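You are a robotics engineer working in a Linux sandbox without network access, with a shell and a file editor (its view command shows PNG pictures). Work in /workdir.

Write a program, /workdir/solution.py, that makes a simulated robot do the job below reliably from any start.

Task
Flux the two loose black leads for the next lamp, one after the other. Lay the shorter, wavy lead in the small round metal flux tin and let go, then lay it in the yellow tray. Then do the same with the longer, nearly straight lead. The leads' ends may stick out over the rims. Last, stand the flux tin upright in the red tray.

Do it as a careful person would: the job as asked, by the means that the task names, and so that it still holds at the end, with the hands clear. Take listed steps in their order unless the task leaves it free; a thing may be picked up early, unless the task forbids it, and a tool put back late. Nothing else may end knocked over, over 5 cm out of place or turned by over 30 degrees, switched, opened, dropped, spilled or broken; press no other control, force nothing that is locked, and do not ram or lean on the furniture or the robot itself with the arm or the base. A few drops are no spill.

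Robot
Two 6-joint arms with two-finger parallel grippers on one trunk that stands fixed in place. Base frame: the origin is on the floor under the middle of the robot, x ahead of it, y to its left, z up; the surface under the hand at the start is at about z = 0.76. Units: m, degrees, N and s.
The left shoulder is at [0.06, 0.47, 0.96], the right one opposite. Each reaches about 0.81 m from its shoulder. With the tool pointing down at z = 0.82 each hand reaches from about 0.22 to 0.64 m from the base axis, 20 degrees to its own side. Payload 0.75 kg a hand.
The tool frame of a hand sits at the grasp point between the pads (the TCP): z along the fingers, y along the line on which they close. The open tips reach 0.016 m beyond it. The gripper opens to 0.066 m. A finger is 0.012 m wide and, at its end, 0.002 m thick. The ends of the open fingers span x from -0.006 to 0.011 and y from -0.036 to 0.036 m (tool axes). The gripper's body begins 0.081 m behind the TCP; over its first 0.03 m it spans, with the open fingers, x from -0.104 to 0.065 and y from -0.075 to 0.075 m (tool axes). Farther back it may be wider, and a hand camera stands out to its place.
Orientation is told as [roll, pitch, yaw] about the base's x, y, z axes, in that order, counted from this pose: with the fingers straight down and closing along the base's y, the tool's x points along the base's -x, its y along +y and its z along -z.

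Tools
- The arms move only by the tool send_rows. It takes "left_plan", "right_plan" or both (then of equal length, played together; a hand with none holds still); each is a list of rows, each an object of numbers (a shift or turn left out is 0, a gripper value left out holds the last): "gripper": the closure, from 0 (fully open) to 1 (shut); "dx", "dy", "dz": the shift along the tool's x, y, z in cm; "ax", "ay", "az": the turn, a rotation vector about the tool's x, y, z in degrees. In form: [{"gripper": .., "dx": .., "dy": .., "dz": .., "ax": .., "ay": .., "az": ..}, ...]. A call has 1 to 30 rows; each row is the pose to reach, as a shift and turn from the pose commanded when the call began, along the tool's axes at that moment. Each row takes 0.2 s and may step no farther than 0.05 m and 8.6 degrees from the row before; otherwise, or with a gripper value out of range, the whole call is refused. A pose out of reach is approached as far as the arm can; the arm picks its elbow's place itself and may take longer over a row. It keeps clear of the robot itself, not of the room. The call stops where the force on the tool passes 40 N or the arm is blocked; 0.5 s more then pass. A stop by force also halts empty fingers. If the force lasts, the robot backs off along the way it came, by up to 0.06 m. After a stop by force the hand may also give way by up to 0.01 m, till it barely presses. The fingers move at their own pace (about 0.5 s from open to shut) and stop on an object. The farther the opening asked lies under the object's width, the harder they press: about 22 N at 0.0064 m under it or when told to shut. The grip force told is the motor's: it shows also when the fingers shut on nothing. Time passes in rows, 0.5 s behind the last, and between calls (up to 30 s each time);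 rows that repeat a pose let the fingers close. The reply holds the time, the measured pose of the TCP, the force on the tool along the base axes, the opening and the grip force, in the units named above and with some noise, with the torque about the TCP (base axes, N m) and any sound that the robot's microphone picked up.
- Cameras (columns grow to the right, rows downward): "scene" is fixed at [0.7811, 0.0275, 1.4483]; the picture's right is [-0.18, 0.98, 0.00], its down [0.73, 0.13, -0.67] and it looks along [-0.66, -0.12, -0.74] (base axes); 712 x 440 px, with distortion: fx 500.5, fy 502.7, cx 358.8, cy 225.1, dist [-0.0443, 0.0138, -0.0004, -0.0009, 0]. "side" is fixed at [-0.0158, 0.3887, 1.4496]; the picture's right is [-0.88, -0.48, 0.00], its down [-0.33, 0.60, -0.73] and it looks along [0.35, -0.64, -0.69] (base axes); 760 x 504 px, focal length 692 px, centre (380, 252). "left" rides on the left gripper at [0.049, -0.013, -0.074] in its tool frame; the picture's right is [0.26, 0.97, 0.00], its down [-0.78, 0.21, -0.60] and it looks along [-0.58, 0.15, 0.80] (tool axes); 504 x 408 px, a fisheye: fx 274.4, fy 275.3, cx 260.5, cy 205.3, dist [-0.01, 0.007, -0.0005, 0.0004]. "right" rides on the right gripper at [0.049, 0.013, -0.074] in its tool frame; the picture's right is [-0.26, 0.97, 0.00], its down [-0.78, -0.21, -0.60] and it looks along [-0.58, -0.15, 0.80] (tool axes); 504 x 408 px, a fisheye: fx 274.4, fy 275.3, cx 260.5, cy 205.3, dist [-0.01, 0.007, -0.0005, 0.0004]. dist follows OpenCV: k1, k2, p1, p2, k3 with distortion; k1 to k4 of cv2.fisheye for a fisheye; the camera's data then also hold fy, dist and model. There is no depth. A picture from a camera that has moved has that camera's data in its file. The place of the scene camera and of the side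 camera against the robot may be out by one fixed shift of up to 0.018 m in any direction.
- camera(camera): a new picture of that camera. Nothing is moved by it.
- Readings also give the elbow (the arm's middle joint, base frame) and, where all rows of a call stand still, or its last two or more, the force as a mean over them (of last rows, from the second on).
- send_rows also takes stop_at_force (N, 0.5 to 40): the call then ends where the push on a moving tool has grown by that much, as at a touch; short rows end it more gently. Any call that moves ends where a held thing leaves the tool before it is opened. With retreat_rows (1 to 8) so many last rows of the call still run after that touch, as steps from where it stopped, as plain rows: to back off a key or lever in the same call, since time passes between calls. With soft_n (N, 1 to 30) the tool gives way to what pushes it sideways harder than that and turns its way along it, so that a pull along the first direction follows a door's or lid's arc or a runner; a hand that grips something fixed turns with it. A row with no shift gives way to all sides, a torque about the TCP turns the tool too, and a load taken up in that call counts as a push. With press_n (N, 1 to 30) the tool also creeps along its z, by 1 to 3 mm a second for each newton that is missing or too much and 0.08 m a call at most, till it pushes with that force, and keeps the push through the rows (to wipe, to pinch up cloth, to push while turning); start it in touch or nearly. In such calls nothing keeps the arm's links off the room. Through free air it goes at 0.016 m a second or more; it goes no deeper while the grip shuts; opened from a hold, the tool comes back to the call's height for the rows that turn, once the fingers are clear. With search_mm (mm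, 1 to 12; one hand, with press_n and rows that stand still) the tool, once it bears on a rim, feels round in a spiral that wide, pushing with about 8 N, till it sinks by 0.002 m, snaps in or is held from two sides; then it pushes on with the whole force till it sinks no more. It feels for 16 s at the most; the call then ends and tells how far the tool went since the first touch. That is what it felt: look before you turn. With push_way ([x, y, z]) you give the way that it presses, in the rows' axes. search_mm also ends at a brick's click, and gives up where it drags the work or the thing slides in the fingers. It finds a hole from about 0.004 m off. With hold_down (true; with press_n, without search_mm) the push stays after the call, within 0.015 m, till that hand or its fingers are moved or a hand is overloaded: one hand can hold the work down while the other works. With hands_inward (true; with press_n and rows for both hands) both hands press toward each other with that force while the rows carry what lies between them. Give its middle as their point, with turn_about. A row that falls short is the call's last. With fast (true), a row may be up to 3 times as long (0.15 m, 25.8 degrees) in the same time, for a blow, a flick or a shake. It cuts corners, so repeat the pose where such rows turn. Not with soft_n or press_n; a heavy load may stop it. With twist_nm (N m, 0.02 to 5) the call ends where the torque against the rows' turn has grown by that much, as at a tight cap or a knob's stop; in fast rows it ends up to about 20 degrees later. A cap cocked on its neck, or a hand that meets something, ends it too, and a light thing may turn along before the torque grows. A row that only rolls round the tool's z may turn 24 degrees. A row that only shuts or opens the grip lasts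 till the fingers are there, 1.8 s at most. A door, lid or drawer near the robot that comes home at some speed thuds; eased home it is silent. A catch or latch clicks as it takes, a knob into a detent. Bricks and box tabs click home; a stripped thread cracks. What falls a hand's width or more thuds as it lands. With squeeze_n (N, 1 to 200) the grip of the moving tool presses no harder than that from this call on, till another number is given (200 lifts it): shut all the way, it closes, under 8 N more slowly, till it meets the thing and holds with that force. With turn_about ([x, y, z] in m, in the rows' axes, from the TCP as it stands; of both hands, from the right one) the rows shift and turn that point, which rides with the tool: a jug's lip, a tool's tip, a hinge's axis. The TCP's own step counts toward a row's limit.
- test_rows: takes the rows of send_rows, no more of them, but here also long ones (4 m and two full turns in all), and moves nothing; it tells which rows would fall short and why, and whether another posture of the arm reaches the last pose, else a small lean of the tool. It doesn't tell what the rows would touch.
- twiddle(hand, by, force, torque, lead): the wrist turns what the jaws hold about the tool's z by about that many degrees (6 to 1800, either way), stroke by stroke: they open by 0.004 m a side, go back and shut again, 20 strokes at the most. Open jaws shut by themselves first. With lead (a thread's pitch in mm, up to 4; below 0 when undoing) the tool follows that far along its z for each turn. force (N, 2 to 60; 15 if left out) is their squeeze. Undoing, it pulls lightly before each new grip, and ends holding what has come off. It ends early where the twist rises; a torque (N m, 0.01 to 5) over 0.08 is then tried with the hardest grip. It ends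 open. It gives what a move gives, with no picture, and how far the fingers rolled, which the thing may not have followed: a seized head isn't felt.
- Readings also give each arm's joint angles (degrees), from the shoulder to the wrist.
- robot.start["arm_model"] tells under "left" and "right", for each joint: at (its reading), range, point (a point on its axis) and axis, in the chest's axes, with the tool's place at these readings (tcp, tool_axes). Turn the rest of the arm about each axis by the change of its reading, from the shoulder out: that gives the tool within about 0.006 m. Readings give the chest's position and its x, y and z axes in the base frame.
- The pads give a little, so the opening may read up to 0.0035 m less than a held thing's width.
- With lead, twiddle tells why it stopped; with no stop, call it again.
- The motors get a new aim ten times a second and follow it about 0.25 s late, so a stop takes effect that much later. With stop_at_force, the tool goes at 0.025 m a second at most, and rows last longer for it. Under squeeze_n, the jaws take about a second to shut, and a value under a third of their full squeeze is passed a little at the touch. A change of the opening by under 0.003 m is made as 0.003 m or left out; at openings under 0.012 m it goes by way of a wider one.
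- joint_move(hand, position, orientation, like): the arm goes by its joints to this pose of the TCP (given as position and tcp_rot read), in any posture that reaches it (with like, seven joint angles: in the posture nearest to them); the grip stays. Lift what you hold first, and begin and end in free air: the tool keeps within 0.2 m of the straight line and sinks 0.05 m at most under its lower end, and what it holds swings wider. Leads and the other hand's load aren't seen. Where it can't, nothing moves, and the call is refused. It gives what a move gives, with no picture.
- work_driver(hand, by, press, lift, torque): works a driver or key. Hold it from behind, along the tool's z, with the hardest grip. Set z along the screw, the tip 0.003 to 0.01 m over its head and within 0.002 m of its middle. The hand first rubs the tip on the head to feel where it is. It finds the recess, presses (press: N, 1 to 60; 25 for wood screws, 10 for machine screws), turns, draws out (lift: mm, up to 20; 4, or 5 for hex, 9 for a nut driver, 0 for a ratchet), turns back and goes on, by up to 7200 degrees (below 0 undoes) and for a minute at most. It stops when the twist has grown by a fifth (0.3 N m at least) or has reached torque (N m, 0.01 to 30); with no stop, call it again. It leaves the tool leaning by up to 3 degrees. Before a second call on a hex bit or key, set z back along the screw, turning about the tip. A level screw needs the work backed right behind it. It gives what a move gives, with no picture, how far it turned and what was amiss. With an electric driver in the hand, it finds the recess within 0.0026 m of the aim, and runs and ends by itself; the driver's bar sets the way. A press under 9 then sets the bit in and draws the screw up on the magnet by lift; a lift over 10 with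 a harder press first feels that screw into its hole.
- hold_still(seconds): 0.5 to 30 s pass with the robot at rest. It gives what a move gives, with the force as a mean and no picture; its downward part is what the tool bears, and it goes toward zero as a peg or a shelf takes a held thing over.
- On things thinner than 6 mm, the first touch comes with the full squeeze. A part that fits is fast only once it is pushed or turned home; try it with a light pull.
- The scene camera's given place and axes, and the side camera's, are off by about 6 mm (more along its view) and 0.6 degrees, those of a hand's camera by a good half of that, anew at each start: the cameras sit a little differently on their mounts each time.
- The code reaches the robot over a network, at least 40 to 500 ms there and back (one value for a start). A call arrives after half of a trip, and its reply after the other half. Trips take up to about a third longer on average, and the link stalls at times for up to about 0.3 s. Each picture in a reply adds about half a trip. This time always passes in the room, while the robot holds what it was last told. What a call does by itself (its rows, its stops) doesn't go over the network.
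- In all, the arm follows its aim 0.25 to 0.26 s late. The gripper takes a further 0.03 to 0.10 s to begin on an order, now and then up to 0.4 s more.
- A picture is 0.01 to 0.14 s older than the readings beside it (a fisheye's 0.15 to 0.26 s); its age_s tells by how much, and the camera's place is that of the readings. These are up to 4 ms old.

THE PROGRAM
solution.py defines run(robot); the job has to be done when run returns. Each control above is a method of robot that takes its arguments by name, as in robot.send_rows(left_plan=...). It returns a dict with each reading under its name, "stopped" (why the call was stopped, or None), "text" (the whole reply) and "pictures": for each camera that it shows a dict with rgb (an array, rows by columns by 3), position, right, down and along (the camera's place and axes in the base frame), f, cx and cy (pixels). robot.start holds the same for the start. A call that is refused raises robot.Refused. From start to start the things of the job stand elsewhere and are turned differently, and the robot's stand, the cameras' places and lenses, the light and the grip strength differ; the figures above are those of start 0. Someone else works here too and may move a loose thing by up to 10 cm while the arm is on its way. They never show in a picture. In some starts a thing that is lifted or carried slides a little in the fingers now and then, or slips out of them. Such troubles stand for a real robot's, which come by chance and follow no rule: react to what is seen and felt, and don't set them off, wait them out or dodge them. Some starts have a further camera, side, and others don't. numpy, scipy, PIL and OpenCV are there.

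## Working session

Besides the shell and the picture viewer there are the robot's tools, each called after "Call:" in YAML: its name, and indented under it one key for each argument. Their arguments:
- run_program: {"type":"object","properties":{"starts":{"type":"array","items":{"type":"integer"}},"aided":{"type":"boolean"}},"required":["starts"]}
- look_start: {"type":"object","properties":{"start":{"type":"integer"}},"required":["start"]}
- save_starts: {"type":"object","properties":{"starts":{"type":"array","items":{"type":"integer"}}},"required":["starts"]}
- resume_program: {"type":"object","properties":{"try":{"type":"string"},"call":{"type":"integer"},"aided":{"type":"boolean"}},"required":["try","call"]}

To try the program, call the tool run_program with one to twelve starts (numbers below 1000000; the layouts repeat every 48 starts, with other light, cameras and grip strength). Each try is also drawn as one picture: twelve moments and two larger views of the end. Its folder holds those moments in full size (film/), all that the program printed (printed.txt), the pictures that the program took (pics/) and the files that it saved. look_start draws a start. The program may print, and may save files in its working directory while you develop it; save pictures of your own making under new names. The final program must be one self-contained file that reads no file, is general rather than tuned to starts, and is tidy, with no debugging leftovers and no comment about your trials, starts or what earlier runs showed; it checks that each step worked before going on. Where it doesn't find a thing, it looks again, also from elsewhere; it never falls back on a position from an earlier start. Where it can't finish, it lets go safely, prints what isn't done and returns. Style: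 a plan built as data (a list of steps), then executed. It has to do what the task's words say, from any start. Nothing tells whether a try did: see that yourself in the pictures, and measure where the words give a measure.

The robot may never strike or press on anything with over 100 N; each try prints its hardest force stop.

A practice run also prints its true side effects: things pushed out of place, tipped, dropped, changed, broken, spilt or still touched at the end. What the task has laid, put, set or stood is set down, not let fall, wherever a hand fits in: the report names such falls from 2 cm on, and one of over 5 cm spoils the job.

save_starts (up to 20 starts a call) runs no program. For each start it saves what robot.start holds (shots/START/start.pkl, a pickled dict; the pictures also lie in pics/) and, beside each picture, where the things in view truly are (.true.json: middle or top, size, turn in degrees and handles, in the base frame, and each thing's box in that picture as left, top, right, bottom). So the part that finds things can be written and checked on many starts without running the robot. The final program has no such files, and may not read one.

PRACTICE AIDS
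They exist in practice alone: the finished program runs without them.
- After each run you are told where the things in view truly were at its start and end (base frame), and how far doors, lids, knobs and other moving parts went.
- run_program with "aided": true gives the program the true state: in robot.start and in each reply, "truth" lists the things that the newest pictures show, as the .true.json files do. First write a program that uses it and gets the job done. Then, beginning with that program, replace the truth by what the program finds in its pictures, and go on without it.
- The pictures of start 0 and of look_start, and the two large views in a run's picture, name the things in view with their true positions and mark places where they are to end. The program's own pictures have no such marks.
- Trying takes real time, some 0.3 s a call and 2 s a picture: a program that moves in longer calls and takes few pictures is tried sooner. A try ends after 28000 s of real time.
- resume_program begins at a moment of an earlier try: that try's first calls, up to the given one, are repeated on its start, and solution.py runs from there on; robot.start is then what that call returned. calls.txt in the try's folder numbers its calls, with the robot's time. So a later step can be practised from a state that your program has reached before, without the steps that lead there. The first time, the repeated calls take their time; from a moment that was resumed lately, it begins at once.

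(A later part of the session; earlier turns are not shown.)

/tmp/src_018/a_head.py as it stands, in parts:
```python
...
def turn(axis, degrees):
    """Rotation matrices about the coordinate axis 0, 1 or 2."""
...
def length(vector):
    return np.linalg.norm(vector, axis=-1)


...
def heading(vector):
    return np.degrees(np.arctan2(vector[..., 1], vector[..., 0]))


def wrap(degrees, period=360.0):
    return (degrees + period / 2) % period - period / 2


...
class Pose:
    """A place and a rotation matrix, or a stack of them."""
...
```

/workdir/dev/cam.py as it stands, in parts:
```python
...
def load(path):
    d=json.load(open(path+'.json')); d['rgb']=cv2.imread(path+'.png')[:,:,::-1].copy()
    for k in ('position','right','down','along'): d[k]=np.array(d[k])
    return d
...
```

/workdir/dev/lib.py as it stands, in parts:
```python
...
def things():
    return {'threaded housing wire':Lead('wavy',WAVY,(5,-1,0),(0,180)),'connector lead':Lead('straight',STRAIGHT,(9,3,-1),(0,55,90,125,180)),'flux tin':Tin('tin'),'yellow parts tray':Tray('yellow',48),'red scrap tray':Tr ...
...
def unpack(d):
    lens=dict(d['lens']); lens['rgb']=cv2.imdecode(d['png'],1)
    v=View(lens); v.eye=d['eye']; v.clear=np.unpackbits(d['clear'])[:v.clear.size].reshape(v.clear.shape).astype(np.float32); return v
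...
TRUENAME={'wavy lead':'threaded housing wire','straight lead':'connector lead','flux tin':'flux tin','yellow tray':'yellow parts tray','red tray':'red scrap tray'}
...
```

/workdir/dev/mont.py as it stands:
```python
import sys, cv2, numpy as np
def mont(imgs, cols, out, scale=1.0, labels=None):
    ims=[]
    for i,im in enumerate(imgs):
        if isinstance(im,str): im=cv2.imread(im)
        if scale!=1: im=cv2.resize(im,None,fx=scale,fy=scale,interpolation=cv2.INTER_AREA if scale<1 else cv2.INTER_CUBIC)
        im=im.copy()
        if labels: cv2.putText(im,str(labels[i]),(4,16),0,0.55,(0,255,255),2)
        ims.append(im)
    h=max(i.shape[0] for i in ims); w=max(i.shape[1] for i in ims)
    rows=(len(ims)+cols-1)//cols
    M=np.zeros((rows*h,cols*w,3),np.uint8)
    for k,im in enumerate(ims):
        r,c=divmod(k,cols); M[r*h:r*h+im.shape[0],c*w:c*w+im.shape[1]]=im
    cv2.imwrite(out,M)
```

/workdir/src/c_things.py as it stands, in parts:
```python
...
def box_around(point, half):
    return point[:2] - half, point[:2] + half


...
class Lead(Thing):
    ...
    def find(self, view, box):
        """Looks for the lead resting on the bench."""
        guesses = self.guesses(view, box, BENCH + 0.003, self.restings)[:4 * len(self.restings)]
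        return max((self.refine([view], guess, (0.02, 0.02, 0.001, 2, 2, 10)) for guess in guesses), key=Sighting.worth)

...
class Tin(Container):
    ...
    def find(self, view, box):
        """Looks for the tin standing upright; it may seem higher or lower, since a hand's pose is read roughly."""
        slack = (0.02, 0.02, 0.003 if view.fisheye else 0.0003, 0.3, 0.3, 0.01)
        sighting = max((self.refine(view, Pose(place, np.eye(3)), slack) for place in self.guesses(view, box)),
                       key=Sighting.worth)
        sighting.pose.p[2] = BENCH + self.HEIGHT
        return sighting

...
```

```bash
cd /workdir/dev && python audit.py 020 | cut -c1-420; awk '/STEP the flux tin/{c++} c>=1{print}' ../runs/020_start70/log.txt | cut -c1-230 | head -60
```

```text
020_start65 w>f: Tl L ok d2 z27(0..53)|w>y: Tl L ok d6 z9(3..15)|s>f: Tr L ok d4 z19(9..29)|s>y: Tl L ok d32 z18(3..34)|f>r: Tr L ok d4 z15(4..27)|w>y: ok d6 z9(3..15)|s>y: ok d32 z18(3..34)
020_start66 w>f: Tr L ok d4 z24(0..48)|w>y: Tl L ok d4 z9(3..15)|s>f: Tr L ok d10 z15(2..29)|s>y: Tl [v22 f moved 8] L ok d16 z24(6..42)|f>r: Tr L ok d2 z15(4..27)|w>y: ok d4 z9(3..15)|s>y: ok d16 z24(6..42)
020_start67 w>f: Tr L ok d12 z24(0..48)|w>y: Tl v10q0.52 L ok d18 z20(3..37)|s>f: Tr L ok d2 z17(6..29)|s>y: Tl L ok d4 z30(24..37)|f>r: Tr L ok d5 z15(4..27)|w>y: ok d18 z20(3..37)|s>y: ok d4 z30(24..37)
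020_start68 w>f: Tl L ok d2 z26(0..52)|w>y: Tl L ok d7 z9(3..15)|s>f: Tr L ok d10 z15(1..29)|s>y: Tl L ok d28 z19(4..33)|f>r: Tr L ok d4 z15(4..27)|w>y: ok d7 z9(3..15)|s>y: ok d28 z19(4..33)
020_start69 w>f: Tr L ok d8 z26(0..53)|w>y: Tr L [v11 y moved 6] ok d15 z18(3..32)|s>f: Tr L ok d3 z16(4..28)|s>y: Tr L ok d27 z26(4..49)|f>r: Tr L ok d3 z15(4..27)|w>y: ok d15 z18(3..32)|s>y: ok d27 z26(4..49)
020_start70 w>f: Tl L ok d4 z26(0..52)|w>y: Tl [v11 f moved 5] L ok d2 z9(4..14)|s>f: Tr L ok d3 z18(8..29)|s>y: Tl v19q0.57 L ok d21 z24(3..44)|f>r: Tr !right arm was stopped:! L [v26 r moved 6] Tr !flux tin isn't in fing! [v32 r moved 13] v34q0.72 ok d36 z15(4..27)|w>y: ok d2 z9(3..15)|s>y: ok d21 z24(3..44)
020_start71 w>f: Tr L ok d2 z25(0..51)|w>y: Tr L ok d11 z21(3..39)|s>f: Tr L ok d4 z18(7..29)|s>y: Tr v18q0.73 L ok d21 z23(4..42)|f>r: Tr L ok d5 z15(4..27)|w>y: ok d11 z21(3..39)|s>y: ok d21 z23(4..42)
020_start72 w>f: Tl L ok d5 z26(0..51)|w>y: Tl L ok d9 z13(4..23)|s>f: Tr L ok d11 z15(2..28)|s>y: Tl L ok d39 z18(3..33)|f>r: Tr L ok d4 z15(4..27)|w>y: ok d9 z13(4..23)|s>y: ok d39 z18(3..33)
020_start73 w>f: Tr L ok d3 z28(0..56)|w>y: Tr L ok d36 z18(3..32)|s>f: [v12 r moved 65] Tr L ok d7 z18(8..29)|s>y: Tr L [v20 y moved 6] ok d18 z22(3..41)|f>r: Tr L ok d5 z15(4..27)|w>y: ok d29 z27(4..51)|s>y: ok d18 z22(3..41)
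020_start74 w>f: Tl L ok d2 z26(0..52)|w>y: Tl L ok d17 z19(3..35)|s>f: Tr L ok d4 z18(8..29)|s>y: Tl L ok d20 z23(4..42)|f>r: Tr L ok d1 z15(4..27)|w>y: ok d17 z19(3..35)|s>y: ok d20 z23(4..42)
020_start75 w>f: Tl L ok d5 z26(0..52)|w>y: Tl L ok d8 z21(3..38)|s>f: Tr L ok d7 z15(1..28)|s>y: Tl L ok d28 z18(4..33)|f>r: Tr L ok d4 z15(4..27)|w>y: ok d8 z21(3..39)|s>y: ok d28 z18(4..33)
020_start77 w>f: Tl L [v08 f moved 7] ok d5 z26(0..51)|w>y: Tl v10q0.62 L ok d12 z20(3..38)|s>f: Tr L ok d5 z15(1..28)|s>y: Tl L ok d19 z19(4..35)|f>r: Tr L ok d6 z15(4..27)|w>y: ok d15 z22(4..40)|s>y: ok d19 z19(4..35)
[164 292.1] STEP the flux tin into the red tray
[165 298.3]    move l n=13 err [3.3 0.5 1.7] at (290,-51,870.7) rpy[-10.   0.  30.] q[-66.  53.  51.   1.  66. -97.]
[166 298.3]    rise 1.4
[166 298.3]   v23 examine flux tin q1.00 s1.00 (312,-52,783.0) rpy[-0.  0. -0.] d[-0. -0.  0.] 0.1s TRUE [320. -53. 771.] yaw 12.0 tilt 0 z [0.76, 0.783]
[169 310.0]    rise 1.8
[169 310.0]   v24 examine flux tin q0.98 s1.00 (315,-54,783.0) rpy[-0. -0. -0.] d[-0.  0.  0.] 0.1s TRUE [320. -53. 771.] yaw 12.0 tilt 0 z [0.76, 0.783]
[169 310.0]  take right cost 21.2 (299,-27,788.9) rpy[-8.  0. 37.] open 0.022 grounded False anchor [-17.  23. -11.]
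[171 313.1]    rise -1.2
[171 313.1]   v25 follow flux tin q1.00 s0.94 (316,-55,783.0) rpy[-0.  0.  0.] d[ 1. -0.  0.] 0.1s TRUE [320. -53. 771.] yaw 12.0 tilt 0 z [0.76, 0.783]
[172 315.4]    grip 0.022 -> 0.0223 push 3.7 z 829.7
[173 316.9]    move r n=2 err [-1.6 -2.2 -1.9] at (299,-30,805.8) rpy[-8.  1. 37.] q[64. 54. 63. -8. 67. 30.]
[179 323.4]    sink 9 touch=False tipz=770.1 796.6/4 794.8/5 793.4/4 790.8/5 789.5/5 786.9/4
[180 325.0]    grip 0.0 -> 0.0034 push 6.8 z 786.5
[181 326.9]    move r n=3 err [-0.7 -0.8 -3.8] at (300,-28,830.9) rpy[-8.  1. 38.] q[64. 52. 61. -7. 71. 29.]
[182 331.9]    REPLY stopped in row 22 (right hand): the force on the tool passed its limit at 40 N (the readings are from after the stop); the commanded pose is now the measured one {'stops so far': '1, the hardest at 40 N', 'sto
[182 331.9]  FAILED the right arm was stopped: stopped in row 22 (right hand): the force on the tool passed its limit at 40 N (the readings are from after the stop); the commanded pose is now the measured one
[182 331.9]  lay cost 27.2 (432,-216,788.9) rpy[-8. -0. 70.] open 0.022 thing (460,-230,783.0) rpy[ 0. -0. 32.] width 0.0036
[183 334.8]    REPLY None {'stops so far': '1, the hardest at 40 N'}
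[183 334.8]    move r n=8 err [2.8 3.7 8.1] at (435,-212,842.8) rpy[-9. -1. 70.] q[ 38.  37.  86.  -9.  51. -27.]
[184 336.4]    REPLY None {'stops so far': '1, the hardest at 40 N'}
[184 336.4]    move r n=3 err [ 6.4  4.1 16. ] at (439,-212,813.9) rpy[-10.  -2.  70.] q[ 37.  40.  88. -10.  46. -26.]
[185 337.5]    REPLY None {'stops so far': '1, the hardest at 40 N'}
[186 338.5]    REPLY None {'stops so far': '1, the hardest at 40 N'}
[187 339.5]    REPLY None {'stops so far': '1, the hardest at 40 N'}
[187 339.5]    sink 37 touch=True tipz=796.8 813.9/16 813.8/18 813.7/21 813.7/18
[188 341.2]    REPLY None {'stops so far': '1, the hardest at 40 N'}
[188 341.2]    grip 0.022 -> 0.0226 push 13.4 z 810.3
[189 343.0]    REPLY None {'stops so far': '1, the hardest at 40 N'}
[189 343.0]    move r n=3 err [-2.7 -2.  -0.6] at (433,-213,854.4) rpy[-10.  -2.  70.] q[ 38.  35.  87.  -9.  51. -27.]
[190 344.8]    REPLY None {'stops so far': '1, the hardest at 40 N'}
[190 344.8]    move r n=4 err [-2.2 -1.1  2.8] at (456,-245,898.5) rpy[ 0. -0. 60.] q[ 30.  35.  77.   0.  68. -31.]
[191 344.8]    rise 9.0
[191 344.8]   v26 examine flux tin q1.00 s1.00 (470,-225,783.0) rpy[ 0. -0. -0.] d[-0. -0.  0.] 0.1s TRUE [ 471. -225.  799.] yaw 45.0 tilt 0 z [0.788, 0.811]
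[192 349.8]    REPLY None {'stops so far': '1, the hardest at 40 N'}
[192 349.8]    move r n=14 err [-2.  -3.  -0.3] at (457,-16,863.0) rpy[ -9. -18.  77.] q[ 49.  54.  53.  -0.  53. -26.]
[193 349.8]   v27 examine yellow tray q0.96 s0.93 (486,32,788.0) rpy[  0.   0. 102.] d[0. 0. 0.] 0.2s TRUE [489.  35. 774.] yaw 104.0 tilt 0 z [0.76, 0.788]
[194 355.7]    REPLY None {'stops so far': '1, the hardest at 40 N'}
[194 355.7]    move r n=19 err [-0.5  2.5  2.2] at (570,-319,877.2) rpy[ 1. -1. 60.] q[ 16.  52.  52.   1.  76. -44.]
[195 355.7]   v28 examine red tray q0.82 s0.76 (516,-258,788.0) rpy[ 0.  0. -2.] d[0. 0. 0.] 0.2s TRUE [ 516. -261.  774.] yaw 179.0 tilt 0 z [0.76, 0.788]
[196 358.9]    REPLY None {'stops so far': '1, the hardest at 40 N'}
[197 358.9]   v29 examine red tray q0.80 s0.96 (515,-261,788.0) rpy[  0.   0. 178.] d[0. 0. 0.] 0.2s TRUE [ 516. -261.  774.] yaw 179.0 tilt 0 z [0.76, 0.788]
[198 362.1]    REPLY None {'stops so far': '1, the hardest at 40 N'}
[199 362.1]    rise 9.0
[199 362.1]   v30 examine flux tin q1.00 s1.00 (469,-226,783.0) rpy[ 0. -0.  0.] d[ 0. -0.  0.] 0.1s TRUE [ 471. -225.  799.] yaw 45.0 tilt 0 z [0.788, 0.811]
[199 362.1]  take right cost 22.0 (460,-256,788.1) rpy[ -8.  10. 171.] open 0.022 grounded False anchor [ -2. -29. -11.]
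[200 369.4]    REPLY None {'stops so far': '1, the hardest at 40 N'}
[201 369.4]    rise 9.0
[201 369.4]   v31 follow flux tin q0.98 s0.83 (473,-228,783.0) rpy[0. 0. 0.] d[ 4. -2.  0.] 0.1s TRUE [ 471. -225.  799.] yaw 45.0 tilt 0 z [0.788, 0.811]
[202 371.4]    REPLY None {'stops so far': '1, the hardest at 40 N'}
[202 371.4]    grip 0.022 -> 0.0221 push 4.8 z 826.1
[203 372.8]    REPLY None {'stops so far': '1, the hardest at 40 N'}
[203 372.8]    move r n=1 err [-0.8 -1.4 -3. ] at (463,-259,814.1) rpy[ -8.  10. 171.] q[  27.   37.   93.    1.   37. -145.]
[204 374.1]    REPLY None {'stops so far': '1, the hardest at 40 N'}
[205 375.1]    REPLY None {'stops so far': '1, the hardest at 40 N'}
[206 376.1]    REPLY None {'stops so far': '1, the hardest at 40 N'}
[207 377.2]    REPLY None {'stops so far': '1, the hardest at 40 N'}
[208 378.2]    REPLY None {'stops so far': '1, the hardest at 40 N'}
[208 378.2]    sink 10 touch=False tipz=781.9 806.9/6 804.0/6 802.0/7 800.7/6 797.8/6
[209 379.8]    REPLY None {'stops so far': '1, the hardest at 40 N'}
[209 379.8]    grip 0.0 -> 0.0 push 6.3 z 797.3
```

View /workdir/runs/020_start70/film.png

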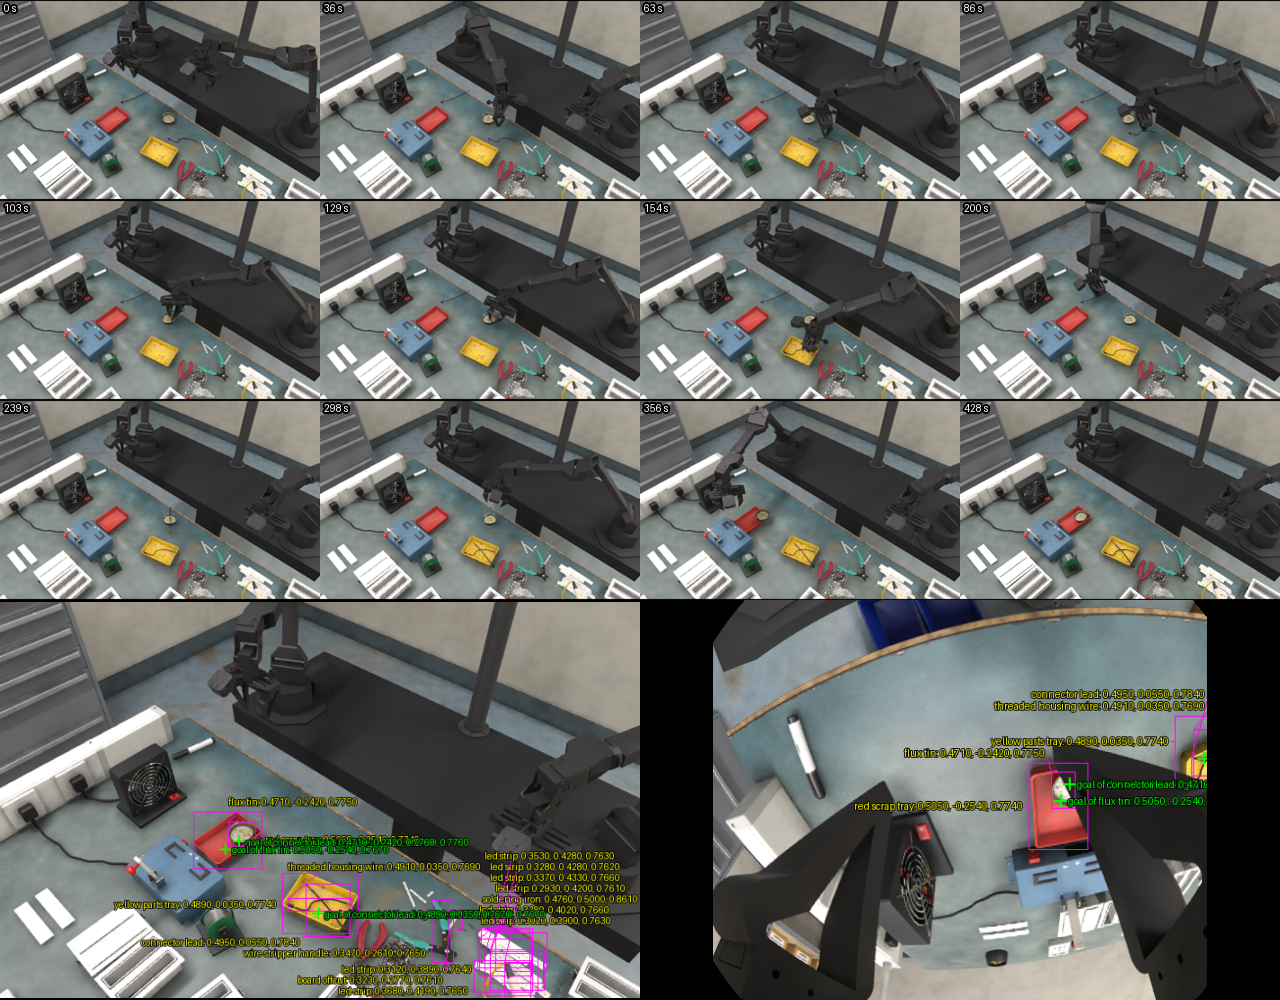

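```bash
cd /workdir/dev && grep -E "red tray|start" ../runs/020_start70/log.txt | cut -c1-200; sed -n '180,186p' ../runs/020_start70/calls.txt | cut -c1-600; awk '/\[209 /{c++} c>=1{print}' ../runs/020_start70/log.txt | grep -v REPLY | cut -c1-200 | head -30; cat vm.py; ls ../runs/020_start70/ | head -70 | tr '\n' ' '
```

```text
[  0   0.0] start wavy lead (347,62,762.9) rpy[  0.  -0. -58.]
[  0   0.0] start straight lead (291,-305,763.0) rpy[  0.  -3. -13.]
[  0   0.0] start flux tin (306,-67,783.0) rpy[-0. -0. -0.]
[  0   0.0] start yellow tray (476,29,788.0) rpy[  0.   0. 100.]
[  0   0.0] start red tray (492,-269,788.0) rpy[0. 0. 0.]
[  7  28.1]   v03 examine red tray q0.89 s0.95 (509,-258,788.0) rpy[0. 0. 0.] d[0. 0. 0.] 0.2s TRUE [ 510. -260.  774.] yaw 180.0 tilt 0 z [0.76, 0.788]
[164 292.1] STEP the flux tin into the red tray
[195 355.7]   v28 examine red tray q0.82 s0.76 (516,-258,788.0) rpy[ 0.  0. -2.] d[0. 0. 0.] 0.2s TRUE [ 516. -261.  774.] yaw 179.0 tilt 0 z [0.76, 0.788]
[197 358.9]   v29 examine red tray q0.80 s0.96 (515,-261,788.0) rpy[  0.   0. 178.] d[0. 0. 0.] 0.2s TRUE [ 516. -261.  774.] yaw 179.0 tilt 0 z [0.76, 0.788]
[217 397.8]   v34 examine red tray q0.72 s0.97 (504,-252,788.0) rpy[  0.   0. 178.] d[0. 0. 0.] 0.2s TRUE [ 505. -254.  774.] yaw 179.0 tilt 0 z [0.76, 0.788]
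180 325.0 s send_rows
181 326.9 s send_rows
182 331.9 s send_rows
183 334.8 s send_rows
184 336.4 s send_rows
185 337.5 s send_rows
186 338.5 s send_rows
[209 379.8]    grip 0.0 -> 0.0 push 6.3 z 797.3
[209 379.8]    thin 0.0
[209 379.8]  FAILED the flux tin isn't in the fingers
[210 381.9]    grip 0.014 -> 0.0139 push 0.5 z 797.2
[211 383.8]    move r n=3 err [3.  1.2 1.1] at (464,-258,856.1) rpy[ -9.  10. 171.] q[  27.   32.   92.    2.   43. -146.]
[213 385.6]    rise 7.3
[213 385.6]   v32 examine flux tin q0.95 s1.00 (472,-240,783.0) rpy[ 0. -0.  0.] d[-0.  0.  0.] 0.1s TRUE [ 471. -242.  775.] yaw 47.0 tilt 0 z [0.764, 0.787]
[215 392.7]   v33 examine yellow tray q0.95 s0.90 (486,32,788.0) rpy[  0.   0. 102.] d[0. 0. 0.] 0.2s TRUE [489.  35. 774.] yaw 104.0 tilt 0 z [0.76, 0.788]
[217 397.8]    rise 8.1
[217 397.8]   v34 examine red tray q0.72 s0.97 (504,-252,788.0) rpy[  0.   0. 178.] d[0. 0. 0.] 0.2s TRUE [ 505. -254.  774.] yaw 179.0 tilt 0 z [0.76, 0.788]
[219 400.5]    rise 5.5
[219 400.5]   v35 examine flux tin q1.00 s1.00 (467,-242,783.0) rpy[0. 0. 0.] d[0. 0. 0.] 0.1s TRUE [ 471. -242.  775.] yaw 47.0 tilt 0 z [0.764, 0.787]
[219 400.5]  result True
[219 400.5] STEP the wavy lead into the yellow tray
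[220 408.1]    move r n=27 err [-0.8 -2.1 -3.8] at (456,-29,825.6) rpy[-30.  -2. 136.] q[ 48.  51.  70.   0.  29. -87.]
[222 410.7]    move r n=6 err [ 0.1 -2.3 -3.1] at (485,-3,848.2) rpy[-29.  -2. 136.] q[ 48.  56.  55.   1.  39. -89.]
[223 410.7]   v36 examine wavy lead q0.97 s1.00 (489,32,766.6) rpy[  1.   1. -51.] d[ 5. -3.  1.] 1.2s TRUE [491.  35. 769.] yaw -45.0 tilt 0 z [0.763, 0.775]
[223 410.7]  result True
[223 410.7] STEP the straight lead into the yellow tray
[224 417.7]    move r n=18 err [ 2.2 -1.8 -1.5] at (439,6,842.0) rpy[-15. -26.  80.] q[ 52.  52.  65.  -2.  33. -24.]
[227 420.0]   v37 examine straight lead q0.93 s1.00 (492,53,776.6) rpy[ 156.   13. -108.] d[ 4. -1. -6.] 1.5s TRUE [495.  55. 784.] yaw -93.0 tilt 0 z [0.763, 0.804]
[227 420.0]  result True
[228 427.6]    move r n=21 err [-4.   2.8  0.9] at (296,-347,1000.9) rpy[ 1. -0.  0.] q[ 27.  -6. 108.   1.  77.  26.]
import sys,glob
sys.path.insert(0,'/workdir/dev')
from mont import *
d=glob.glob('/workdir/runs/'+sys.argv[1]+'*')[0]
fs=sorted(glob.glob(d+'/v*.jpg'))
if len(sys.argv)>2:
    ids=[]
    for a in sys.argv[2].split(','):
        ids+=list(range(int(a.split('-')[0]),int(a.split('-')[-1])+1))
    fs=[f for f in fs if int(f.split('/v')[-1][:-4]) in ids]
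n=len(fs); cols=min(n,4 if n<=16 else 6)
mont(fs,cols,'/workdir/dev/m.png',float(sys.argv[3]) if len(sys.argv)>3 else (1 if n<=3 else 0.8 if n<=16 else 0.55))
calls.txt film film.png log.txt pics printed.txt solution.py v01.jpg v02.jpg v03.jpg v04.jpg v05.jpg v06.jpg v07.jpg v08.jpg v09.jpg v10.jpg v11.jpg v12.jpg v13.jpg v14.jpg v15.jpg v16.jpg v17.jpg v18.jpg v19.jpg v20.jpg v21.jpg v22.jpg v23.jpg v24.jpg v25.jpg v26.jpg v27.jpg v28.jpg v29.jpg v30.jpg v31.jpg v32.jpg v33.jpg v34.jpg v35.jpg v36.jpg v37.jpg views.pkl 
```

```bash
cd /workdir/dev && cat lib.py | head -60; python - <<'E'
import pickle,numpy as np,glob
N={'flux tin':'flux tin','yellow tray':'yellow parts tray','red tray':'red scrap tray'}
V=pickle.load(open('/workdir/runs/020_start70/views.pkl','rb'))
last=None
for e in V:
    p,R=e['containers']['red tray']
    s=(tuple((p*1000).round(0)),round(np.degrees(np.arctan2(R[1,0],R[0,0]))))
    if s!=last: print(e['id'],e['kind'],e['thing'],s, 'eye',e['views'][0]['eye'].round(3))
    last=s
# all runs: the worst belief error per container while truth is in view
for d in sorted(glob.glob('/workdir/runs/01[789]*')+glob.glob('/workdir/runs/020*')):
    V=pickle.load(open(d+'/views.pkl','rb')); known={}; out=[]
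    for e in V[3:]:
        known.update(e['truth'])
        for n,(p,R) in e['containers'].items():
            if N[n] in known and n!=e['thing']:
                er=np.linalg.norm(p[:2]-known[N[n]]['centre'][:2])
                if er>0.02: out.append(f"{e['id']}{n[0]}{er*1000:.0f}")
    if out: print(d[-11:],' '.join(out))
E
```

```text
import glob,sys
sys.path.insert(0,'/workdir/dev')
import cam as C
from mont import mont
_src=''.join(open(f).read() for f in sorted(glob.glob('/workdir/src/[a-y]_*.py')))
open('/tmp/_all.py','w').write(_src)
exec(compile(_src,'/tmp/_all.py','exec'))
np.set_printoptions(suppress=True,linewidth=200,precision=4)
WAVY=[[-70.3,1.0,2.9],[-59.1,-3.4,0.8],[-46.6,-8.2,-0.9],[-29.9,-12.7,-1.2],[-15.7,-13.4,-1.0],[-1.8,-10.7,0.2],[11.9,-4.8,1.4],[19.7,1.9,0.8],[22.9,9.6,-0.8],[28.4,15.1,-1.4],[40.5,14.5,-1.3],[51.1,9.9,1.2],[57.4,6.8,3.1],[67.6,1.0,5.0]]
STRAIGHT=[[-89.5,-4.1,-0.6],[-66.9,-1.1,-0.8],[-37.2,2.3,-1.0],[-11.4,3.7,-1.1],[14.2,3.7,-1.2],[40.6,2.1,-1.1],[63.2,-0.6,-0.3],[73.3,-1.9,0.3],[89.5,-4.1,1.1]]
def things():
    return {'threaded housing wire':Lead('wavy',WAVY,(5,-1,0),(0,180)),'connector lead':Lead('straight',STRAIGHT,(9,3,-1),(0,55,90,125,180)),'flux tin':Tin('tin'),'yellow parts tray':Tray('yellow',48),'red scrap tray':Tray('red',2)}
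YOFF={'threaded housing wire':-3.7,'connector lead':166,'flux tin':0,'yellow parts tray':0,'red scrap tray':0}
def draw(im,view,thing,pose,col=(0,255,0),s=1):
    if isinstance(thing,Tray):
        pts=np.array([[1,1],[1,-1],[-1,-1],[-1,1],[1,1]])*thing.HALF; pts=np.c_[pts,np.zeros(5)]
        pts=np.vstack([np.linspace(a,b,10) for a,b in zip(pts,pts[1:])])
    elif isinstance(thing,Tin): pts=thing.body[:48]
    else: pts=thing.body[::2]
    for p in view.project(pose.apply(pts)):
        if np.all(abs(p)<5000): cv2.circle(im,(int(round(p[0]*s+(s-1)/2)),int(round(p[1]*s+(s-1)/2))),1,col,-1)
def unpack(d):
    lens=dict(d['lens']); lens['rgb']=cv2.imdecode(d['png'],1)
    v=View(lens); v.eye=d['eye']; v.clear=np.unpackbits(d['clear'])[:v.clear.size].reshape(v.clear.shape).astype(np.float32); return v
def tin_crop(v,tin,pose,label,size=210,half=0.052):
    u=v.project(pose.p[None]-0.008*UP)[0]; r=half/v.pixel_size(pose.p); s=size/(2*r)
    M=np.array([[s,0,size/2-s*u[0]],[0,s,size/2-s*u[1]]])
    im=cv2.warpAffine(np.ascontiguousarray(np.asarray(v.lens['rgb'])[:,:,::-1]),M,(size,size),flags=cv2.INTER_CUBIC)
    for (pts,_),col in zip(tin.rings(v,pose),((255,0,255),(0,255,0))):
        for p in v.project(pts[::2]):
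            q=M@np.r_[p,1]
            if np.all(abs(q)<5000): cv2.circle(im,(int(round(q[0])),int(round(q[1]))),1,col,-1)
    cv2.putText(im,label,(2,12),0,0.42,(0,255,255),1); return im
import pickle
TRUENAME={'wavy lead':'threaded housing wire','straight lead':'connector lead','flux tin':'flux tin','yellow tray':'yellow parts tray','red tray':'red scrap tray'}
def entries(pattern='0[01]*',names=('wavy lead','straight lead'),kinds=('examine','follow')):
    for f in sorted(glob.glob(f'/workdir/runs/{pattern}/views.pkl')):
        for e in pickle.load(open(f,'rb')):
            if e['thing'] in names and e['kind'] in kinds:
                e['tag']=f.split('/')[-2].replace('_start','s')+e['id']; yield e
def containers_of(e):
    T=things(); out=[]
    for n,p in e['containers'].items():
        c=T[TRUENAME[n]]; c.pose=Pose(*p); out.append(c)
    return out
def correct(e,pose):
    t=e['truth'].get(TRUENAME[e['thing']])
    if t is None: return False
    ye=min(abs(wrap(heading(pose.R[:,0])-t['yaw']-s*YOFF[TRUENAME[e['thing']]],180)) for s in (1,-1))
    return bool(length(pose.p[:2]-t['centre'][:2])<0.024 and ye<16)
v01 examine flux tin ((np.float64(492.0), np.float64(-269.0), np.float64(788.0)), 0) eye [ 0.236 -0.092  0.936]
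v03 examine red tray ((np.float64(509.0), np.float64(-258.0), np.float64(788.0)), 0) eye [ 0.419 -0.254  0.944]
v05 examine wavy lead ((np.float64(527.0), np.float64(-240.0), np.float64(788.0)), 16) eye [0.304 0.111 0.921]
v07 follow flux tin ((np.float64(521.0), np.float64(-231.0), np.float64(788.0)), 12) eye [ 0.295 -0.028  0.903]
v08 examine wavy lead ((np.float64(521.0), np.float64(-231.0), np.float64(788.0)), 8) eye [0.339 0.04  0.927]
v09 examine wavy lead ((np.float64(527.0), np.float64(-234.0), np.float64(788.0)), 12) eye [0.324 0.045 0.926]
v12 examine wavy lead ((np.float64(581.0), np.float64(-303.0), np.float64(788.0)), 106) eye [0.404 0.091 0.924]
v28 examine red tray ((np.float64(516.0), np.float64(-258.0), np.float64(788.0)), 178) eye [ 0.532 -0.358  0.945]
v29 examine red tray ((np.float64(515.0), np.float64(-261.0), np.float64(788.0)), 178) eye [ 0.467 -0.315  0.944]
v30 examine flux tin ((np.float64(513.0), np.float64(-263.0), np.float64(788.0)), 0) eye [ 0.424 -0.269  0.93 ]
v34 examine red tray ((np.float64(504.0), np.float64(-252.0), np.float64(788.0)), 178) eye [ 0.44  -0.288  0.936]
v35 examine flux tin ((np.float64(503.0), np.float64(-254.0), np.float64(788.0)), 176) eye [ 0.398 -0.266  0.934]
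017_start12 v05y23 v06y23 v07y23 v08y23 v09y23 v10y23 v14r27 v20y20 v21y20
017_start15 v05f23 v06f23 v09r78 v10r78 v11r78 v12r61 v13r61 v17r80 v18r80 v19r80 v20r80 v32y33 v32r29
017_start21 v09r26 v10r26 v11r26
018_start53 v15r20 v23r27 v24r27 v28f20 v28r26 v29f20 v29r26
018_start54 v08y25 v09y25 v13y49 v14y49 v15y49 v16y27 v17y28 v18y28 v19y28 v21f25 v22y27 v23y27 v24f21 v25f21 v26f21 v27y43 v28y43 v29y43 v30y43 v31y43
018_start63 v05f21 v06f21 v09r74 v10r83 v11r83 v12r53 v13r53 v14r53 v15y26 v16y26
018_start76 v28f20
019_start60 v08r21 v09r22 v10r22 v11r22 v12r22 v19r32 v25y28 v26y28 v30y21 v30r25 v31r25 v32r25
019_start61 v13y23 v14y23 v15y23
020_start66 v13f22 v14f22 v15f22 v23f24
020_start67 v04y28 v05y28 v06y28 v07y24 v08y25 v09y25 v09r28 v10y25 v10r28 v14r25 v15r25 v16r26 v17r25 v26y27 v26r26 v27y27 v27r26 v28y27 v29y27 v30y27
020_start68 v15r23 v16r26 v18y20 v19y20 v20y20
020_start70 v05r26 v06r26 v07r31 v08r31 v09r31 v10r31 v11r31 v12r83 v13r83 v14r83 v15r83 v16r83 v17r83 v18y25 v18r83 v19y25 v19r83 v20r83 v21r83 v22r83 v23y25 v23r83 v24r83 v25r83 v26r77 v27r77 v28f27 v29f27
020_start73 v12r73 v13r73 v14r73 v15r73 v16r73 v17r73 v18r73 v19r73
```

```bash
cd /workdir/dev && ls ../shots | tr '\n' ' '; ls ../shots/0 ../shots/0/pics; python - <<'E'
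import json,glob,numpy as np
names={}
for f in glob.glob('/workdir/shots/*/pics/*.true.json'):
    d=json.load(open(f)); d=d if isinstance(d,list) else d.get('things',d)
    for t in d:
        names.setdefault(t['name'],[]).append(t)
for n,l in names.items():
    t=l[0]; c=np.array([x.get('centre',x.get('top',[0,0,0])) for x in l])
    if max(x.get('foot_top_z',[0,0])[1] for x in l)>0.785: print(n,len(l),c.min(0),c.max(0),t.get('size'),t.get('yaw'),t.get('foot_top_z'))
E
grep -h "follow red tray" ../runs/01[789]*/log.txt ../runs/020*/log.txt | sed -e 's/.*follow red tray//' | cut -c1-12 | tr '\n' ' '; echo;  grep -h "follow yellow tray" ../runs/020*/log.txt | sed -e 's/.*follow yellow tray//' | cut -c1-12 | tr '\n' ' '
```

```text
0 1 10 11 12 13 14 15 16 17 18 19 2 20 21 22 23 24 25 26 27 28 29 3 30 31 32 33 4 5 6 7 8 9 ../shots/0:
pics
start.pkl

../shots/0/pics:
000_left.json
000_left.png
000_left.true.json
000_right.json
000_right.png
000_right.true.json
000_scene.json
000_scene.png
000_scene.true.json
000_side.json
000_side.png
000_side.true.json
yellow parts tray 136 [0.357 0.023 0.774] [0.515 0.107 0.774] [0.14, 0.1, 0.028] 172.0 [0.76, 0.788]
red scrap tray 136 [ 0.434 -0.26   0.774] [ 0.51  -0.043  0.774] [0.14, 0.1, 0.028] -90.0 [0.76, 0.788]
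fume extractor fan 20 [ 0.5   -0.51   0.837] [ 0.55  -0.46   0.837] [0.11, 0.15, 0.154] -90.0 [0.76, 0.914]
solder spool holder 4 [ 0.657 -0.074  0.796] [ 0.657 -0.074  0.796] [0.085, 0.123, 0.071] -105.0 [0.76, 0.831]
 q0.98 s0.49  q0.98 s0.52  q0.96 s0.43  q0.95 s0.42  q0.96 s0.47  q0.97 s0.35  q0.98 s0.38  q0.98 s0.53  q0.96 s0.46  q0.95 s0.44  q0.98 s0.49  q0.96 s0.51  q0.96 s0.48  q0.96 s0.47  q0.96 s0.49  q0.95 s0.51  q0.98 s0.46  q0.97 s0.42  q0.95 s0.47  q0.94 s0.53  q0.97 s0.52  q0.95 s0.41  q0.98 s0.45  q0.97 s0.48  q0.95 s0.48  q0.97 s0.49  q0.96 s0.37  q0.96 s0.35  q0.96 s0.39  q0.97 s0.39  q0.96 s0.41  q0.97 s0.51  q0.95 s0.38  q0.97 s0.49  q0.94 s0.51  q0.97 s0.59  q0.98 s0.54  q0.97 s0.41  q0.97 s0.53  q0.97 s0.36  q0.95 s0.39 
 q0.95 s0.49  q0.93 s0.61  q0.91 s0.54  q0.95 s0.69  q0.94 s0.69  q0.96 s0.51  q0.94 s0.50  q0.92 s0.71  q0.92 s0.66  q0.91 s0.50  q0.92 s0.35  q0.91 s0.45  q0.92 s0.59  q0.90 s0.64  q0.97 s0.62  q0.93 s0.55  q0.94 s0.56  q0.91 s0.46  q0.94 s0.62  q0.94 s0.59  q0.92 s0.55  q0.94 s0.44  q0.95 s0.48  q0.89 s0.30  q0.91 s0.49  q0.94 s0.49  q0.90 s0.76  q0.94 s0.66  q0.93 s0.56  q0.92 s0.73  q0.95 s0.67  q0.93 s0.65  q0.93 s0.54  q0.93 s0.66 
```

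```bash
cd /workdir/dev && cat > t32.py <<'E'
from lib import *
out=[]
for f in sorted(glob.glob(f'/workdir/runs/{sys.argv[1]}/views.pkl')):
    for e in pickle.load(open(f,'rb')):
        v=unpack(e['views'][0])
        for n,p in e['containers'].items():
            t=e['truth'].get(TRUENAME[n])
            if t is None or n==e['thing']: continue
            c=things()[TRUENAME[n]]; c.pose=Pose(np.r_[t['centre'][:2],p[0][2]],turn(2,t['yaw']))
            s=c.find(v,box_around(c.pose.p,0.12))
            out.append((f.split('/')[-2]+e['id'],n,s.quality,s.seen,length((s.pose.p-v.eye)[:2]),length((c.pose.p-v.eye)[:2]),v.eye[2]-c.pose.p[2],length((s.pose.p-c.pose.p)[:2]),abs(wrap(heading(s.pose.R[:,0])-t['yaw'],180))))
pickle.dump(out,open(sys.argv[2],'wb'))
E
(OMP_NUM_THREADS=1 python t32.py '020_start6*' /tmp/g1.pkl; OMP_NUM_THREADS=1 python t32.py '019_start5*' /tmp/g3.pkl) & OMP_NUM_THREADS=1 python t32.py '020_start7*' /tmp/g2.pkl; wait
python - <<'E'
import pickle,numpy as np
D=sum((pickle.load(open(f'/tmp/g{i}.pkl','rb')) for i in (1,2,3)),[])
for n,good in (('flux tin',.75),('yellow tray',.6),('red tray',.6)):
    A=np.array([d[2:] for d in D if d[1]==n]); ok=(A[:,0]>good+0.15*(A[:,5]>0.03))&(A[:,1]>0.45)
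    print(n)
    for lo,hi in ((0,.08),(.08,.12),(.12,.15),(.15,.18),(.18,.21),(.21,.25),(.25,.3),(.3,.6)):
        m=(A[:,2]>=lo)&(A[:,2]<hi); k=m&ok
        if k.any(): print(f'  {lo}-{hi} n={m.sum()} acc={k.sum()} err med {np.median(A[k,5])*1000:.0f} p90 {np.percentile(A[k,5],90)*1000:.0f} max {A[k,5].max()*1000:.0f}  yaw p90 {np.percentile(A[k,6],90):.0f} max {A[k,6].max():.0f}')
E
```

```text
flux tin
  0-0.08 n=163 acc=96 err med 5 p90 10 max 12  yaw p90 73 max 90
  0.08-0.12 n=75 acc=35 err med 7 p90 10 max 15  yaw p90 66 max 73
  0.12-0.15 n=29 acc=6 err med 10 p90 16 max 19  yaw p90 67 max 73
  0.15-0.18 n=19 acc=5 err med 11 p90 21 max 27  yaw p90 75 max 79
  0.18-0.21 n=18 acc=6 err med 13 p90 14 max 15  yaw p90 72 max 79
  0.21-0.25 n=23 acc=9 err med 11 p90 17 max 17  yaw p90 65 max 65
  0.25-0.3 n=14 acc=2 err med 23 p90 24 max 25  yaw p90 75 max 75
  0.3-0.6 n=23 acc=1 err med 16 p90 16 max 16  yaw p90 37 max 37
yellow tray
  0-0.08 n=16 acc=15 err med 3 p90 6 max 8  yaw p90 4 max 4
  0.08-0.12 n=38 acc=32 err med 4 p90 8 max 15  yaw p90 5 max 6
  0.12-0.15 n=47 acc=28 err med 7 p90 12 max 28  yaw p90 8 max 10
  0.15-0.18 n=49 acc=18 err med 8 p90 13 max 15  yaw p90 4 max 6
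  0.18-0.21 n=64 acc=13 err med 8 p90 10 max 11  yaw p90 5 max 10
  0.21-0.25 n=78 acc=25 err med 12 p90 20 max 24  yaw p90 6 max 8
  0.25-0.3 n=51 acc=22 err med 8 p90 15 max 17  yaw p90 6 max 6
  0.3-0.6 n=75 acc=27 err med 15 p90 24 max 28  yaw p90 9 max 10
red tray
  0-0.08 n=17 acc=7 err med 5 p90 11 max 11  yaw p90 3 max 4
  0.08-0.12 n=24 acc=12 err med 4 p90 12 max 23  yaw p90 4 max 8
  0.12-0.15 n=38 acc=13 err med 5 p90 18 max 19  yaw p90 5 max 5
  0.15-0.18 n=45 acc=14 err med 5 p90 13 max 15  yaw p90 6 max 7
  0.18-0.21 n=79 acc=31 err med 8 p90 20 max 23  yaw p90 4 max 6
  0.21-0.25 n=103 acc=44 err med 8 p90 15 max 30  yaw p90 5 max 14
  0.25-0.3 n=93 acc=41 err med 11 p90 23 max 28  yaw p90 6 max 12
  0.3-0.6 n=44 acc=12 err med 26 p90 58 max 83  yaw p90 69 max 78
```

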